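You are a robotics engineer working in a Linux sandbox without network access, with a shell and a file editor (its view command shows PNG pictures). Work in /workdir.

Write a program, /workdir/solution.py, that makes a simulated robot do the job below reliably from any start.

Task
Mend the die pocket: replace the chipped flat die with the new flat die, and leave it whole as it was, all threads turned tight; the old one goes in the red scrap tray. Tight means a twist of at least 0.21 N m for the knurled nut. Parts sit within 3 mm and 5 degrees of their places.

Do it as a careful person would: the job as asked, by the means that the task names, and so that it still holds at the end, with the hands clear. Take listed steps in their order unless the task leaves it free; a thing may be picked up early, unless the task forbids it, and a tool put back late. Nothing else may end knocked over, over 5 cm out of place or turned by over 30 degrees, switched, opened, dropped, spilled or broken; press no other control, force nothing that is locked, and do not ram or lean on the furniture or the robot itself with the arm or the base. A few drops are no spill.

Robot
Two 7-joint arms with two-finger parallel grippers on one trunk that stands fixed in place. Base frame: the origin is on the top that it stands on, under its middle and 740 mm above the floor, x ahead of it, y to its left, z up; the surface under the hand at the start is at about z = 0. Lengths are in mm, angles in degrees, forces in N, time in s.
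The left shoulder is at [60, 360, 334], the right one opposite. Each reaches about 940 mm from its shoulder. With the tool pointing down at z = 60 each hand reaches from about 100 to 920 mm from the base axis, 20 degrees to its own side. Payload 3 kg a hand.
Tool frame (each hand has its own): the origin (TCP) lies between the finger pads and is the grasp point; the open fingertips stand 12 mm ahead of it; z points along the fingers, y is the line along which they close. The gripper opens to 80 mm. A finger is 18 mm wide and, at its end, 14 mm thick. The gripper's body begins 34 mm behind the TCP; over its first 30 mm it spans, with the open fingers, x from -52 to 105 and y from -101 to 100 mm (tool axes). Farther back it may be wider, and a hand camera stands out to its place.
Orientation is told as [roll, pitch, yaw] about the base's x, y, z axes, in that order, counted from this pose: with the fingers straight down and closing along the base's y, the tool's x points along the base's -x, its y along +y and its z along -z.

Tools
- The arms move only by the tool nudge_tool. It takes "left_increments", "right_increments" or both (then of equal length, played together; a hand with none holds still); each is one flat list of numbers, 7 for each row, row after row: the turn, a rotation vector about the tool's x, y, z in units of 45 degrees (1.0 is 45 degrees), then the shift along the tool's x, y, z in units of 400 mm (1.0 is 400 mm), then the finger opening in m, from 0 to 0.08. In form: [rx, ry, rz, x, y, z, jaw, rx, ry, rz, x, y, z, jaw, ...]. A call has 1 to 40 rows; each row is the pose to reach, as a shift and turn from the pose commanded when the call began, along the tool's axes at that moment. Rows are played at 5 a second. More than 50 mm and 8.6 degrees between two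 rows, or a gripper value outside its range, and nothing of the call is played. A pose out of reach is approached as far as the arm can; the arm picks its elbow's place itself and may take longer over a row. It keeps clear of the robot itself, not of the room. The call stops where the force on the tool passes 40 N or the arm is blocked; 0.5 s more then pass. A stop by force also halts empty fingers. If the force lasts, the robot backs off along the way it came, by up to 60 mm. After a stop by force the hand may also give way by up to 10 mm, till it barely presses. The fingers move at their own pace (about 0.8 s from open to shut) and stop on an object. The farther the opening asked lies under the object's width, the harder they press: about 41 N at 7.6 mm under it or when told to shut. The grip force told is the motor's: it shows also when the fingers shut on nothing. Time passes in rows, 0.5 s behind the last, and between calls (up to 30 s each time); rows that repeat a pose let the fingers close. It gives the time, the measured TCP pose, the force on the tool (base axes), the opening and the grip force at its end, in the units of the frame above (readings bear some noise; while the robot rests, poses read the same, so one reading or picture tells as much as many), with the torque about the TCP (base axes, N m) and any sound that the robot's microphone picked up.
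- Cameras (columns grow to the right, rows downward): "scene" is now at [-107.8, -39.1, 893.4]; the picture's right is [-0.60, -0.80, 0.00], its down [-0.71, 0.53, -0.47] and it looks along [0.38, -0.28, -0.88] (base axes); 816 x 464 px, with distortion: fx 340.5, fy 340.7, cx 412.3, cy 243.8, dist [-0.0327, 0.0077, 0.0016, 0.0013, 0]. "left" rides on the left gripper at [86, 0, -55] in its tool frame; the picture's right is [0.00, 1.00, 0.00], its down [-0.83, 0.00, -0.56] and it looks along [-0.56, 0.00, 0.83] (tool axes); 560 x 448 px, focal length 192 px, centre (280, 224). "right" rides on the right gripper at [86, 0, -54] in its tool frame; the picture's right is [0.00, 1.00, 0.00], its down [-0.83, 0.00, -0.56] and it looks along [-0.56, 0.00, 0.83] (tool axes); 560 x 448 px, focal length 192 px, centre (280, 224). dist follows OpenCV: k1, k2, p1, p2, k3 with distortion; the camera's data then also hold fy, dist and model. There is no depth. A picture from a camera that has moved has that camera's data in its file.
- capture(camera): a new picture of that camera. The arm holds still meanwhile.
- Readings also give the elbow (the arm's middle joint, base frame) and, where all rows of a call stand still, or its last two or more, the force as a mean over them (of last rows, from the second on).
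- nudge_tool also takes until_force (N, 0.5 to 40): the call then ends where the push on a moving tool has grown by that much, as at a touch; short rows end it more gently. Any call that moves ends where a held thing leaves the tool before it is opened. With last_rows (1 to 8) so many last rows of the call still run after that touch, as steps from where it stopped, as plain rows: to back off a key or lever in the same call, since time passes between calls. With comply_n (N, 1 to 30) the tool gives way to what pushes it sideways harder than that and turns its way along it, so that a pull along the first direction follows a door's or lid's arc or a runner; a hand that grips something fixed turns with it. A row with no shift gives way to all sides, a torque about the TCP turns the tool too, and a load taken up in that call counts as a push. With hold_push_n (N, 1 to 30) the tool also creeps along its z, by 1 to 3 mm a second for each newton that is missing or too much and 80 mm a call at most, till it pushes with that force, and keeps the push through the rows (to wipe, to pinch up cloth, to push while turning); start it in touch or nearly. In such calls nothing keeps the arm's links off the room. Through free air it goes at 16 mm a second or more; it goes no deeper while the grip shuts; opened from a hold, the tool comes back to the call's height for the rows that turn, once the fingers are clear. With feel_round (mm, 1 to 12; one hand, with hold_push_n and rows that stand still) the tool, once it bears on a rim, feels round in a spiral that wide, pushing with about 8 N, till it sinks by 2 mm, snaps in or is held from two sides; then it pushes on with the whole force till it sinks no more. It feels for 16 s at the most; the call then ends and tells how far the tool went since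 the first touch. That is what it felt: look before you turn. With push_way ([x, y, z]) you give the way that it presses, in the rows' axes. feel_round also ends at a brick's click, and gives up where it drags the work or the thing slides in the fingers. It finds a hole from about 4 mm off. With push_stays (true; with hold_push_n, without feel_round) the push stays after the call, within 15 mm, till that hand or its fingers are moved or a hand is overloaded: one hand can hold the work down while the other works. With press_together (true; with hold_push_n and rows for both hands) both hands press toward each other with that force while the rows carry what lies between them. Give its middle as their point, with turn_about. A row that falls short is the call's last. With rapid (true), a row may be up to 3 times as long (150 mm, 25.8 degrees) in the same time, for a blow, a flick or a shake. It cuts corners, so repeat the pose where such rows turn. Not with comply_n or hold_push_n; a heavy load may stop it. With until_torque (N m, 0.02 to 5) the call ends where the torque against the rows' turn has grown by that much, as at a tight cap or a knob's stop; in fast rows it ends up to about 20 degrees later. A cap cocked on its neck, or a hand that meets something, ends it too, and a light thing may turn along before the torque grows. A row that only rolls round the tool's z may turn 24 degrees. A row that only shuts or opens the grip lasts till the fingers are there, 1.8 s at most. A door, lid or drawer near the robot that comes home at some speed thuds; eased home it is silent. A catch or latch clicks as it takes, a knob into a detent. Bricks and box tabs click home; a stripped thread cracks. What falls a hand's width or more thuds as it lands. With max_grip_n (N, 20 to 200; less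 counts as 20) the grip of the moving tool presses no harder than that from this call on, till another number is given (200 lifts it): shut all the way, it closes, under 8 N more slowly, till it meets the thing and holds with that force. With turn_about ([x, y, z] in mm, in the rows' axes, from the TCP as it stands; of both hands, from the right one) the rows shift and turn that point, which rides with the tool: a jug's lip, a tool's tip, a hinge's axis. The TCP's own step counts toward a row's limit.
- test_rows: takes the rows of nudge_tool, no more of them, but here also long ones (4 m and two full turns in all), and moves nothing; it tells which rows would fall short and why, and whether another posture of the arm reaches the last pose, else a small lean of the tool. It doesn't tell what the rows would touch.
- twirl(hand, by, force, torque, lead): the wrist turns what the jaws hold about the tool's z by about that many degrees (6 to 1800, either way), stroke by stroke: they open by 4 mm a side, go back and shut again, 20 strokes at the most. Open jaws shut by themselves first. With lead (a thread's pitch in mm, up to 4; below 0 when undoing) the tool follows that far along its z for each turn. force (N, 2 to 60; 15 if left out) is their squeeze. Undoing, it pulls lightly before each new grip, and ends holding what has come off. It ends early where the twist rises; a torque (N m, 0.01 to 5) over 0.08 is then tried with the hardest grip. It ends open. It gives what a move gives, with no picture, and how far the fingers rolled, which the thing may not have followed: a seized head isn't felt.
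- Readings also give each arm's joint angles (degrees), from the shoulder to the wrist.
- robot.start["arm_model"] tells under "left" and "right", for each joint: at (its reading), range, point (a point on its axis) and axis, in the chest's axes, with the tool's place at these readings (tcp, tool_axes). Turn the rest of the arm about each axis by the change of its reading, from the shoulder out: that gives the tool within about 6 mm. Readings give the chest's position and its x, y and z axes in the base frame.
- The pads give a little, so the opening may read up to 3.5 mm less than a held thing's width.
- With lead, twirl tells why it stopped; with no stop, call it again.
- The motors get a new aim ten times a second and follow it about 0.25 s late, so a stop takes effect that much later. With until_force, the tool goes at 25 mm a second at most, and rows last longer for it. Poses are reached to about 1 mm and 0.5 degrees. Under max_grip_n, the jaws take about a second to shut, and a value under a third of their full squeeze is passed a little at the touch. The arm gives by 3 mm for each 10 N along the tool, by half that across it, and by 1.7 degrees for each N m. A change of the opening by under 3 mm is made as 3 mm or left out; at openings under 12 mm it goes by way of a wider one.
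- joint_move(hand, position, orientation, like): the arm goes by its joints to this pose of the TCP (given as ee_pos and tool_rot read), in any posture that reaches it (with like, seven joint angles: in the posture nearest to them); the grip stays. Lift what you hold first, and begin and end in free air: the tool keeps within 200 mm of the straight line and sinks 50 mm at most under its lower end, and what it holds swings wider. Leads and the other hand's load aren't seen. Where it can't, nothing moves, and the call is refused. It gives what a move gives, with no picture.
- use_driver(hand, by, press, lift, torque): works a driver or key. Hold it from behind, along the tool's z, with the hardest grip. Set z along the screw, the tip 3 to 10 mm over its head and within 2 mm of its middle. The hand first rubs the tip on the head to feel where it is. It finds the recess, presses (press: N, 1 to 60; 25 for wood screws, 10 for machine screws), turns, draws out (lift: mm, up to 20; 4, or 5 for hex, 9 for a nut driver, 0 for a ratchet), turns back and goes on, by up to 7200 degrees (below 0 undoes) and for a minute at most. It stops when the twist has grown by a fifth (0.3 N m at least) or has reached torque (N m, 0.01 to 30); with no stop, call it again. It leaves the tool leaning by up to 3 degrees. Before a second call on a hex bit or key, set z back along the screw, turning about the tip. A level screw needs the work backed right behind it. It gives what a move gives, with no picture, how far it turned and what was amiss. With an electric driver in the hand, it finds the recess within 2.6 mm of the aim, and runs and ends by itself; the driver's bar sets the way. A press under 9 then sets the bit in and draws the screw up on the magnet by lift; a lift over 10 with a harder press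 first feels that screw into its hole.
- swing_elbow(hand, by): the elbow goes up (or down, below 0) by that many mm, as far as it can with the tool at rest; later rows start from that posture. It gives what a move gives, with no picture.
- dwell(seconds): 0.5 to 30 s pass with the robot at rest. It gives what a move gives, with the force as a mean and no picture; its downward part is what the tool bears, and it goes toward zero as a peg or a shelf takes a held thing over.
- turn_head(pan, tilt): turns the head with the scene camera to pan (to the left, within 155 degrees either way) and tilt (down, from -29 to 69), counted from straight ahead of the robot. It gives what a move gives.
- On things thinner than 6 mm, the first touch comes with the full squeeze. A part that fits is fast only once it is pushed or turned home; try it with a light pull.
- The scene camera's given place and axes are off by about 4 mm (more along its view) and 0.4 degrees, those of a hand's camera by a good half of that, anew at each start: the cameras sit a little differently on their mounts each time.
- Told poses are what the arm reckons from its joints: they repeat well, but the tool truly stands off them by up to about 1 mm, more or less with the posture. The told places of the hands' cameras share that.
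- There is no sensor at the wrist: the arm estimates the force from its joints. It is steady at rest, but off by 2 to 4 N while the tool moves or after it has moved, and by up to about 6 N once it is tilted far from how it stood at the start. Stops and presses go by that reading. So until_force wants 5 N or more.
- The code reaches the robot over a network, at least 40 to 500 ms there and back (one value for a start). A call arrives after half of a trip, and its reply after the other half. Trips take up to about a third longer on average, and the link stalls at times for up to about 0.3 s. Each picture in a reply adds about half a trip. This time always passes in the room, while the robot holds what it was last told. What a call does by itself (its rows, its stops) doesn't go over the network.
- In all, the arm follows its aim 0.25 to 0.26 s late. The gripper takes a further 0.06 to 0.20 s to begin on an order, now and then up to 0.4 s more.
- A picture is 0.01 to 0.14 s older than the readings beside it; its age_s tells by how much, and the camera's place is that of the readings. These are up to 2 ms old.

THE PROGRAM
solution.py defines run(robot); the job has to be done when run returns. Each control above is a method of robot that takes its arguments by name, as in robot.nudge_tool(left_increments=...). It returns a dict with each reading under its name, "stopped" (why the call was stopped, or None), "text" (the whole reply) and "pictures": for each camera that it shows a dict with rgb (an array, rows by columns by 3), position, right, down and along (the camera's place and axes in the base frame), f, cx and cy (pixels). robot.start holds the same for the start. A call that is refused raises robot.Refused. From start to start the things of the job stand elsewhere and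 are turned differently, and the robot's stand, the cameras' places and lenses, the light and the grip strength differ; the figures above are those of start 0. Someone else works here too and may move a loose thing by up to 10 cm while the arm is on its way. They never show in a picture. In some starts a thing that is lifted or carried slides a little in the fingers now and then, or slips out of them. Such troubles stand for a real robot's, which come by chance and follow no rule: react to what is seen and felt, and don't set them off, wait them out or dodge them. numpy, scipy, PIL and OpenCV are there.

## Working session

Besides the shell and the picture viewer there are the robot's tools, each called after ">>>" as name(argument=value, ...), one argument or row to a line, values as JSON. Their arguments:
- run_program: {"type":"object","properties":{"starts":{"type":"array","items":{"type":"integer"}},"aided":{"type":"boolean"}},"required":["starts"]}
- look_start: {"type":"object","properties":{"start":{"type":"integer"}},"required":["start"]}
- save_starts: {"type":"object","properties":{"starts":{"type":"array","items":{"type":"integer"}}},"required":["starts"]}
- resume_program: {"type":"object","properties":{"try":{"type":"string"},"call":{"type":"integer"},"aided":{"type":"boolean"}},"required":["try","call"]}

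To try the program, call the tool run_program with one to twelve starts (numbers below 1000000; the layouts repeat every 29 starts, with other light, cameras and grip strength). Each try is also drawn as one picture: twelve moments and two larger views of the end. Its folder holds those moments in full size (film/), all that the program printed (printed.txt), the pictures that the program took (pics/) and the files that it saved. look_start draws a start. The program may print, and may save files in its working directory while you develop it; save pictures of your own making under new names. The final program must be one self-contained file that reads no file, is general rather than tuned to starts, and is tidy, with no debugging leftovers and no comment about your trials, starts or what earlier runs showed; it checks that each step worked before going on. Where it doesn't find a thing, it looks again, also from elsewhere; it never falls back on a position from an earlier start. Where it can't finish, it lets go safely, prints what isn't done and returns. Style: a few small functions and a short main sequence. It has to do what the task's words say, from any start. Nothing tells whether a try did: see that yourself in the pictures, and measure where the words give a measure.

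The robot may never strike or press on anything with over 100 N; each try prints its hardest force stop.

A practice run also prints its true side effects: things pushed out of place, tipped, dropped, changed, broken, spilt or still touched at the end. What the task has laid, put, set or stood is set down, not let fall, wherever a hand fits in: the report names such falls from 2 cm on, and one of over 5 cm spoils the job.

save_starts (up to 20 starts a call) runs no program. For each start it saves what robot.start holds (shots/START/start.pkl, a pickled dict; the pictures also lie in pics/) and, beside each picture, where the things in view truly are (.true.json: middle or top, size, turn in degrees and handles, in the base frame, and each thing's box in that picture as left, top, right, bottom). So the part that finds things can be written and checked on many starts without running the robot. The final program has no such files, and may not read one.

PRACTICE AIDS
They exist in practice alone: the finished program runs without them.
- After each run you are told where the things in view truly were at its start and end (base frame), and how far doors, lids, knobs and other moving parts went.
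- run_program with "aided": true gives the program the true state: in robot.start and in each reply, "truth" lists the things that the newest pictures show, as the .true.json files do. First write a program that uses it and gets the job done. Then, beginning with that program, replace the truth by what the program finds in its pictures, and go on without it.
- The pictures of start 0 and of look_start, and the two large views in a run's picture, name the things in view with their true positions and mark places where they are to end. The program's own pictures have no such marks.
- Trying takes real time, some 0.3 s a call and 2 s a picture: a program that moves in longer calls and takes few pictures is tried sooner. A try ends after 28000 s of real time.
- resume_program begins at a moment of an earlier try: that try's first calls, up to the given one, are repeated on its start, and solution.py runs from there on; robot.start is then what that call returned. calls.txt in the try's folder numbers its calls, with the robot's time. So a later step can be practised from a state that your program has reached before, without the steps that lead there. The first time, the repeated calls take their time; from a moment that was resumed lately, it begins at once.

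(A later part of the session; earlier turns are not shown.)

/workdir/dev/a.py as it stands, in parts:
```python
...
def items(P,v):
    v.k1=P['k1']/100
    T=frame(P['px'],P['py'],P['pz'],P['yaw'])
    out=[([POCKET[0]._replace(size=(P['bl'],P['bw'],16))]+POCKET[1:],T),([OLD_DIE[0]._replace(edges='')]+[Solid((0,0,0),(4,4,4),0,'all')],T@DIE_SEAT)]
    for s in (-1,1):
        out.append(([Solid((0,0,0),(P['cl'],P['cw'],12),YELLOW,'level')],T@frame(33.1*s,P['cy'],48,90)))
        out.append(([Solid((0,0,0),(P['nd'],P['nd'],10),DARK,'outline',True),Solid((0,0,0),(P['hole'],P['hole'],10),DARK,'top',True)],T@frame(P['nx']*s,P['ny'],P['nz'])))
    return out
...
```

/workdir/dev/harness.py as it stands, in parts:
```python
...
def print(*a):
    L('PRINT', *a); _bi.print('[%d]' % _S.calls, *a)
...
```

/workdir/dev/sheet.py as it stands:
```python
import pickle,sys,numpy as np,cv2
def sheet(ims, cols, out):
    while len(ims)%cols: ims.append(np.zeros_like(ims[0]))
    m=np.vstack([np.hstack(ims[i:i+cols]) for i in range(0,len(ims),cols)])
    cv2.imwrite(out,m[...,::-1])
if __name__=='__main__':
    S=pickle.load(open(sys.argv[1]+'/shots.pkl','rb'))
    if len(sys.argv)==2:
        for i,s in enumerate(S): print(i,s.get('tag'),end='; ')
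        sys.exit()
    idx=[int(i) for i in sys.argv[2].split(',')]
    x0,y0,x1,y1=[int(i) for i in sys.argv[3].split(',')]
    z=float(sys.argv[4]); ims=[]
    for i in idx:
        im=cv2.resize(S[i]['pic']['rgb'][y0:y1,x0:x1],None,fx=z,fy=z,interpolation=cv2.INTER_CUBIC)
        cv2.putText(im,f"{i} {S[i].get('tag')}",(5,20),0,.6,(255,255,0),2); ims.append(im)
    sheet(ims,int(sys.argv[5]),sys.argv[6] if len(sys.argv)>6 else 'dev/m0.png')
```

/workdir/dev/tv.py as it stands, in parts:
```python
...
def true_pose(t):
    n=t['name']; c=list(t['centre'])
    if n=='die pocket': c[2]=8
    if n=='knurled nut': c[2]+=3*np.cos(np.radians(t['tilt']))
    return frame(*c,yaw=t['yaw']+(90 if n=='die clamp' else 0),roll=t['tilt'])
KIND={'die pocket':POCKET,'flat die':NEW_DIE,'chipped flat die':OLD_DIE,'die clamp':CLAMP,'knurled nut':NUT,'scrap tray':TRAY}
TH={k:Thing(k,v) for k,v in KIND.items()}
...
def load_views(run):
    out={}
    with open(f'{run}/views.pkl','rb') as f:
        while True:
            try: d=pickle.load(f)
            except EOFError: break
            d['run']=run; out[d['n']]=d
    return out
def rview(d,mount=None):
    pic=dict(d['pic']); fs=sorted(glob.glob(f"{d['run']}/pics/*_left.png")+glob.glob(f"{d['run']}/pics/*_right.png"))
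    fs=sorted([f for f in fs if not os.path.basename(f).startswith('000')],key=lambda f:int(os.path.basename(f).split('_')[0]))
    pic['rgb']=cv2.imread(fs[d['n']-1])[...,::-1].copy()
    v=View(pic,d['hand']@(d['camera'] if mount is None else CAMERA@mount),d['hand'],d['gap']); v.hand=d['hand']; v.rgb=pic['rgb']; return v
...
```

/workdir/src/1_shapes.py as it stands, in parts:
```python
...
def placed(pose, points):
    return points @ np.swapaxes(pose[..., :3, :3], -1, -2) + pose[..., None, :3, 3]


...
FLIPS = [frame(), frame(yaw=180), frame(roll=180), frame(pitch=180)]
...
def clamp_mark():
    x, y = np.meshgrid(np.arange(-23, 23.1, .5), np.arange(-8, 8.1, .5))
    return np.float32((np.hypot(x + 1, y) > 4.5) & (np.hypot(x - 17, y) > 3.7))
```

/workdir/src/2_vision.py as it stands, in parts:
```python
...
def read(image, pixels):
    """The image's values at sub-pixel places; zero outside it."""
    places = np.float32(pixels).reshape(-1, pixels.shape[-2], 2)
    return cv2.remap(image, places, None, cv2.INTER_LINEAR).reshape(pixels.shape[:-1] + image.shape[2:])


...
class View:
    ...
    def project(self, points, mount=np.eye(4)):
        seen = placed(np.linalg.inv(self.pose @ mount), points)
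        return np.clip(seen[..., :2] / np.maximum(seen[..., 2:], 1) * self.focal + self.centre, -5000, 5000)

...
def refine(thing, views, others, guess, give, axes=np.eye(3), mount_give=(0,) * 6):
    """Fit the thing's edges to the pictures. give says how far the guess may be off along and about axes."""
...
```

```bash
cd /workdir; grep -m1 -o "out of reach.*" runs/021_start21/log.txt; cat > dev/t_mark.py <<'E'
exec(open('/workdir/dev/tv.py').read())
data=[]
for r in sorted(glob.glob('runs/01[89]_*')+glob.glob('runs/021_*')+glob.glob('runs/022_*')):
    D=load_views(r); ns=[n for n,d in D.items() if d['mark'] is None]
    if len(ns)==len(D): continue
    n0=max(ns); marks=[(rview(D[n]),D[n0]['things'][3]) for n in (n0-2,n0)]; tests=[]
    for n,d in D.items():
        t=[t for t in d['truth'] if t['name']=='flat die']
        if not t or np.linalg.norm(d['hand'][:2,3]-t[0]['centre'][:2])>30 or t[0]['tilt']>3 or n<n0 or len(tests)>11: continue
        v=rview(d); f=refine(TH['flat die'],[v],[],true_pose(t[0]),(4,4,.01,0,0,4)); tests.append((v,f.pose,int(d['hand'][2,3]-t[0]['centre'][2])))
    data.append((r,marks,tests))
def face(v,T,shape,h):
    y,x=(np.indices(shape)-(np.array(shape)[:,None,None]-1)/2)/2
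    return read(v.tones,v.project(placed(T,np.dstack([x,y,0*x+17+h]))))[...,1].copy()
def ev(filt,h,mi,show=False,ms=(26,44)):
    out=[]; ims=[]
    for r,marks,tests in data:
        m=filt(face(*marks[mi],(ms[0]+16,ms[1]+16),h))[8:-8,8:-8]; row=[cv2.copyMakeBorder(m,4,4,8,8,0)]
        for v,T,z in tests:
            fs=[filt(face(v,T@F,(ms[0]+8,ms[1]+16),h)) for F in FLIPS[:2]]
            a,b=[cv2.matchTemplate(f,m,cv2.TM_CCOEFF_NORMED).max() for f in fs]; out.append((a,b,z)); row.append(fs[0])
        row+=[0*row[0]]*(13-len(row)); ims.append(np.hstack([cv2.normalize(i,None,0,255,cv2.NORM_MINMAX) for i in row]))
    if show: cv2.imwrite('/tmp/o.png',cv2.resize(np.uint8(np.vstack(ims)),None,fx=1.7,fy=1.7,interpolation=cv2.INTER_CUBIC))
    o=np.array(out); d=o[:,0]-o[:,1]; return 'n %d right %.2f min %.2f margin mean %.2f low %s'%(len(o),o[:,0].mean(),o[:,0].min(),d.mean(),np.sort(d)[:4])
G=lambda f,s:cv2.GaussianBlur(f,(0,0),s)
bh=lambda k:(lambda f:cv2.morphologyEx(f,cv2.MORPH_BLACKHAT,np.ones((k,k),np.uint8)))
F={'dog2':lambda f:f-G(f,2),'dog4':lambda f:f-G(f,4),'bh7':bh(7),'bh9':bh(9),'bh13':bh(13),'bh21':bh(21),'dd':lambda f:(f-G(f,3)).clip(None,0),'bh13dog':lambda f:bh(13)(f)-G(bh(13)(f),3)}
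if __name__=='__main__':
  for k,f in F.items():
    for h in (0,1):
        print(k,h,' | '.join(ev(f,h,mi) for mi in (0,1)))
  ev(F['bh13'],1,1,True)
E
python dev/t_mark.py
```

```text
out of reach, approached as far as the arm can: row 2 (row 2: the arm would meet the robot's body; short by 21.0 mm and 0.0 degrees)
dog2 0 n 68 right 0.86 min 0.59 margin mean 0.54 low [0.32 0.32 0.48 0.5 ] | n 68 right 0.87 min 0.64 margin mean 0.58 low [0.43 0.45 0.46 0.49]
dog2 1 n 68 right 0.86 min 0.57 margin mean 0.54 low [0.3  0.34 0.44 0.48] | n 68 right 0.87 min 0.66 margin mean 0.59 low [0.48 0.49 0.49 0.49]
dog4 0 n 68 right 0.86 min 0.55 margin mean 0.48 low [0.29 0.3  0.42 0.43] | n 68 right 0.87 min 0.53 margin mean 0.50 low [0.34 0.36 0.39 0.4 ]
dog4 1 n 68 right 0.86 min 0.54 margin mean 0.48 low [0.27 0.31 0.41 0.42] | n 68 right 0.88 min 0.61 margin mean 0.49 low [0.37 0.38 0.38 0.39]
bh7 0 n 68 right 0.94 min 0.88 margin mean 0.44 low [0.37 0.38 0.38 0.38] | n 68 right 0.91 min 0.75 margin mean 0.45 low [0.3  0.31 0.34 0.34]
bh7 1 n 68 right 0.94 min 0.87 margin mean 0.43 low [0.35 0.38 0.39 0.39] | n 68 right 0.91 min 0.78 margin mean 0.44 low [0.3  0.31 0.34 0.34]
bh9 0 n 68 right 0.95 min 0.91 margin mean 0.40 low [0.34 0.35 0.36 0.36] | n 68 right 0.92 min 0.81 margin mean 0.39 low [0.25 0.26 0.26 0.28]
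bh9 1 n 68 right 0.95 min 0.91 margin mean 0.40 low [0.34 0.34 0.35 0.35] | n 68 right 0.92 min 0.80 margin mean 0.38 low [0.24 0.24 0.24 0.27]
bh13 0 n 68 right 0.95 min 0.88 margin mean 0.35 low [0.29 0.3  0.3  0.3 ] | n 68 right 0.92 min 0.83 margin mean 0.32 low [0.21 0.21 0.21 0.23]
bh13 1 n 68 right 0.95 min 0.85 margin mean 0.34 low [0.28 0.29 0.3  0.3 ] | n 68 right 0.93 min 0.82 margin mean 0.32 low [0.19 0.19 0.2  0.2 ]
bh21 0 n 68 right 0.91 min 0.85 margin mean 0.29 low [0.16 0.18 0.21 0.22] | n 68 right 0.93 min 0.69 margin mean 0.26 low [0.17 0.18 0.18 0.18]
bh21 1 n 68 right 0.90 min 0.84 margin mean 0.30 low [0.17 0.19 0.21 0.22] | n 68 right 0.93 min 0.75 margin mean 0.27 low [0.16 0.17 0.18 0.18]
dd 0 n 68 right 0.90 min 0.79 margin mean 0.53 low [0.45 0.47 0.47 0.47] | n 68 right 0.89 min 0.67 margin mean 0.52 low [0.37 0.42 0.44 0.45]
dd 1 n 68 right 0.91 min 0.81 margin mean 0.53 low [0.42 0.43 0.47 0.48] | n 68 right 0.90 min 0.71 margin mean 0.51 low [0.42 0.45 0.45 0.45]
bh13dog 0 n 68 right 0.92 min 0.85 margin mean 0.61 low [0.54 0.56 0.56 0.56] | n 68 right 0.90 min 0.72 margin mean 0.60 low [0.46 0.52 0.52 0.52]
bh13dog 1 n 68 right 0.92 min 0.83 margin mean 0.61 low [0.52 0.55 0.56 0.56] | n 68 right 0.90 min 0.79 margin mean 0.60 low [0.5  0.51 0.52 0.52]
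```

View /tmp/o.png

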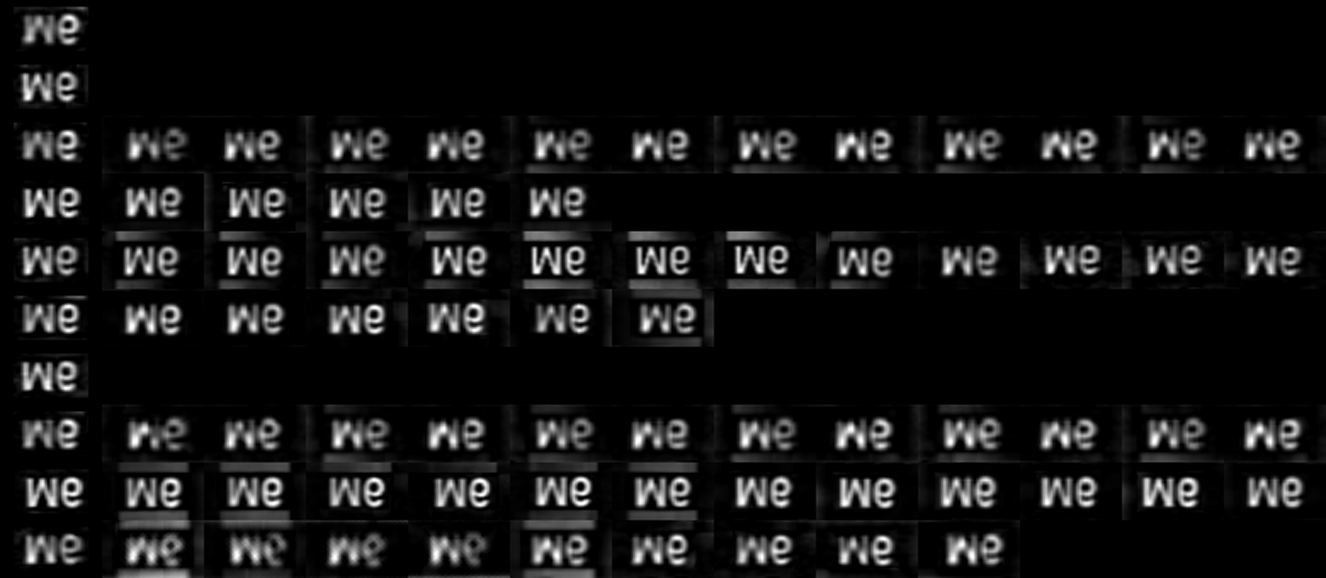

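```bash
cd /workdir; cat > dev/t_mark2.py <<'E'
exec(open('/workdir/dev/tv.py').read())
tests=[]
for r in sorted(glob.glob('runs/019_*')+glob.glob('runs/021_*')):
    D=load_views(r)
    for n,d in D.items():
        for t in d['truth']:
            if t['name']!='die clamp' or np.linalg.norm(d['hand'][:2,3]-t['centre'][:2])>15 or t['tilt']>3 or d['hand'][2,3]-t['centre'][2]>80 : continue
            if any(u['name']=='knurled nut' and np.linalg.norm(np.subtract(u['centre'],t['centre'])[:2])<10 for u in d['truth']): continue
            v=rview(d); f=refine(TH['die clamp'],[v],[],true_pose(t),(4,4,.01,0,0,4)); tests.append((v,f.pose,int(d['hand'][2,3]-t['centre'][2]),t['centre'][2]))
def face(v,T,shape,h):
    y,x=(np.indices(shape)-(np.array(shape)[:,None,None]-1)/2)/2
    return read(v.tones,v.project(placed(T,np.dstack([x,y,0*x+6+h]))))[...,1].copy()
G=lambda f,s:cv2.GaussianBlur(f,(0,0),s)
def st(w):
    def g(f):
        d=cv2.morphologyEx(f,cv2.MORPH_BLACKHAT,np.ones((4*w+1,)*2,np.uint8)); return d-G(d,w)
    return g
for k,filt in {'raw':lambda f:f,'st3':st(3),'st5':st(5),'st6':st(6),'st8':st(8)}.items():
  for h in (0,.7):
   for pad in ((8,8),(8,16)):
    m=filt(clamp_mark()); out=[]
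    for v,T,z,zz in tests:
        a,b=[cv2.matchTemplate(filt(face(v,T@F,np.add(m.shape,pad),h)),m,cv2.TM_CCOEFF_NORMED).max() for F in FLIPS[:2]]; out.append((a,b,z,zz))
    o=np.array(out); d=o[:,0]-o[:,1]; seat=(o[:,3]==56)&(o[:,2]<60)
    print(k,h,pad,' | '.join('n %d right %.2f margin %.2f low %s'%(s.sum(),o[s,0].mean(),d[s].mean(),np.sort(d[s])[:3]) for s in (seat,~seat)))
E
python dev/t_mark2.py
```

```text
raw 0 (8, 8) n 40 right 0.27 margin 0.12 low [-0.36 -0.32 -0.27] | n 87 right 0.85 margin 0.30 low [0.13 0.14 0.14]
raw 0 (8, 16) n 40 right 0.27 margin 0.10 low [-0.36 -0.32 -0.27] | n 87 right 0.85 margin 0.30 low [0.13 0.14 0.14]
raw 0.7 (8, 8) n 40 right 0.27 margin 0.11 low [-0.36 -0.33 -0.27] | n 87 right 0.85 margin 0.33 low [0.16 0.16 0.17]
raw 0.7 (8, 16) n 40 right 0.27 margin 0.10 low [-0.36 -0.33 -0.28] | n 87 right 0.85 margin 0.30 low [0.12 0.13 0.13]
st3 0 (8, 8) n 40 right 0.29 margin 0.16 low [-0.04 -0.02 -0.01] | n 87 right 0.36 margin 0.22 low [0.14 0.16 0.16]
st3 0 (8, 16) n 40 right 0.29 margin 0.14 low [-0.05 -0.04 -0.03] | n 87 right 0.36 margin 0.21 low [0.14 0.16 0.16]
st3 0.7 (8, 8) n 40 right 0.30 margin 0.18 low [-0.    0.    0.01] | n 87 right 0.35 margin 0.23 low [0.12 0.12 0.14]
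st3 0.7 (8, 16) n 40 right 0.29 margin 0.15 low [-0.06 -0.03 -0.03] | n 87 right 0.35 margin 0.21 low [0.12 0.14 0.14]
st5 0 (8, 8) n 40 right 0.29 margin 0.22 low [-0.06 -0.03 -0.02] | n 87 right 0.76 margin 0.33 low [0.27 0.28 0.28]
st5 0 (8, 16) n 40 right 0.30 margin 0.19 low [-0.1  -0.09 -0.07] | n 87 right 0.75 margin 0.31 low [0.25 0.26 0.27]
st5 0.7 (8, 8) n 40 right 0.30 margin 0.22 low [-0.06 -0.04 -0.04] | n 87 right 0.75 margin 0.37 low [0.27 0.27 0.28]
st5 0.7 (8, 16) n 40 right 0.30 margin 0.19 low [-0.12 -0.08 -0.08] | n 87 right 0.75 margin 0.32 low [0.26 0.27 0.27]
st6 0 (8, 8) n 40 right 0.32 margin 0.23 low [-0.05 -0.05 -0.02] | n 87 right 0.80 margin 0.35 low [0.29 0.29 0.3 ]
st6 0 (8, 16) n 40 right 0.32 margin 0.21 low [-0.08 -0.07 -0.05] | n 87 right 0.80 margin 0.34 low [0.27 0.28 0.29]
st6 0.7 (8, 8) n 40 right 0.32 margin 0.24 low [-0.03 -0.03 -0.03] | n 87 right 0.80 margin 0.39 low [0.29 0.29 0.3 ]
st6 0.7 (8, 16) n 40 right 0.32 margin 0.20 low [-0.11 -0.06 -0.05] | n 87 right 0.80 margin 0.34 low [0.28 0.29 0.29]
st8 0 (8, 8) n 40 right 0.33 margin 0.24 low [-0.1  -0.03  0.02] | n 87 right 0.85 margin 0.36 low [0.28 0.29 0.3 ]
st8 0 (8, 16) n 40 right 0.33 margin 0.21 low [-0.11 -0.06 -0.04] | n 87 right 0.85 margin 0.35 low [0.28 0.29 0.3 ]
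st8 0.7 (8, 8) n 40 right 0.33 margin 0.24 low [-0.08 -0.03 -0.01] | n 87 right 0.85 margin 0.39 low [0.27 0.29 0.3 ]
st8 0.7 (8, 16) n 40 right 0.34 margin 0.21 low [-0.1  -0.09 -0.09] | n 87 right 0.85 margin 0.35 low [0.28 0.3  0.3 ]
```

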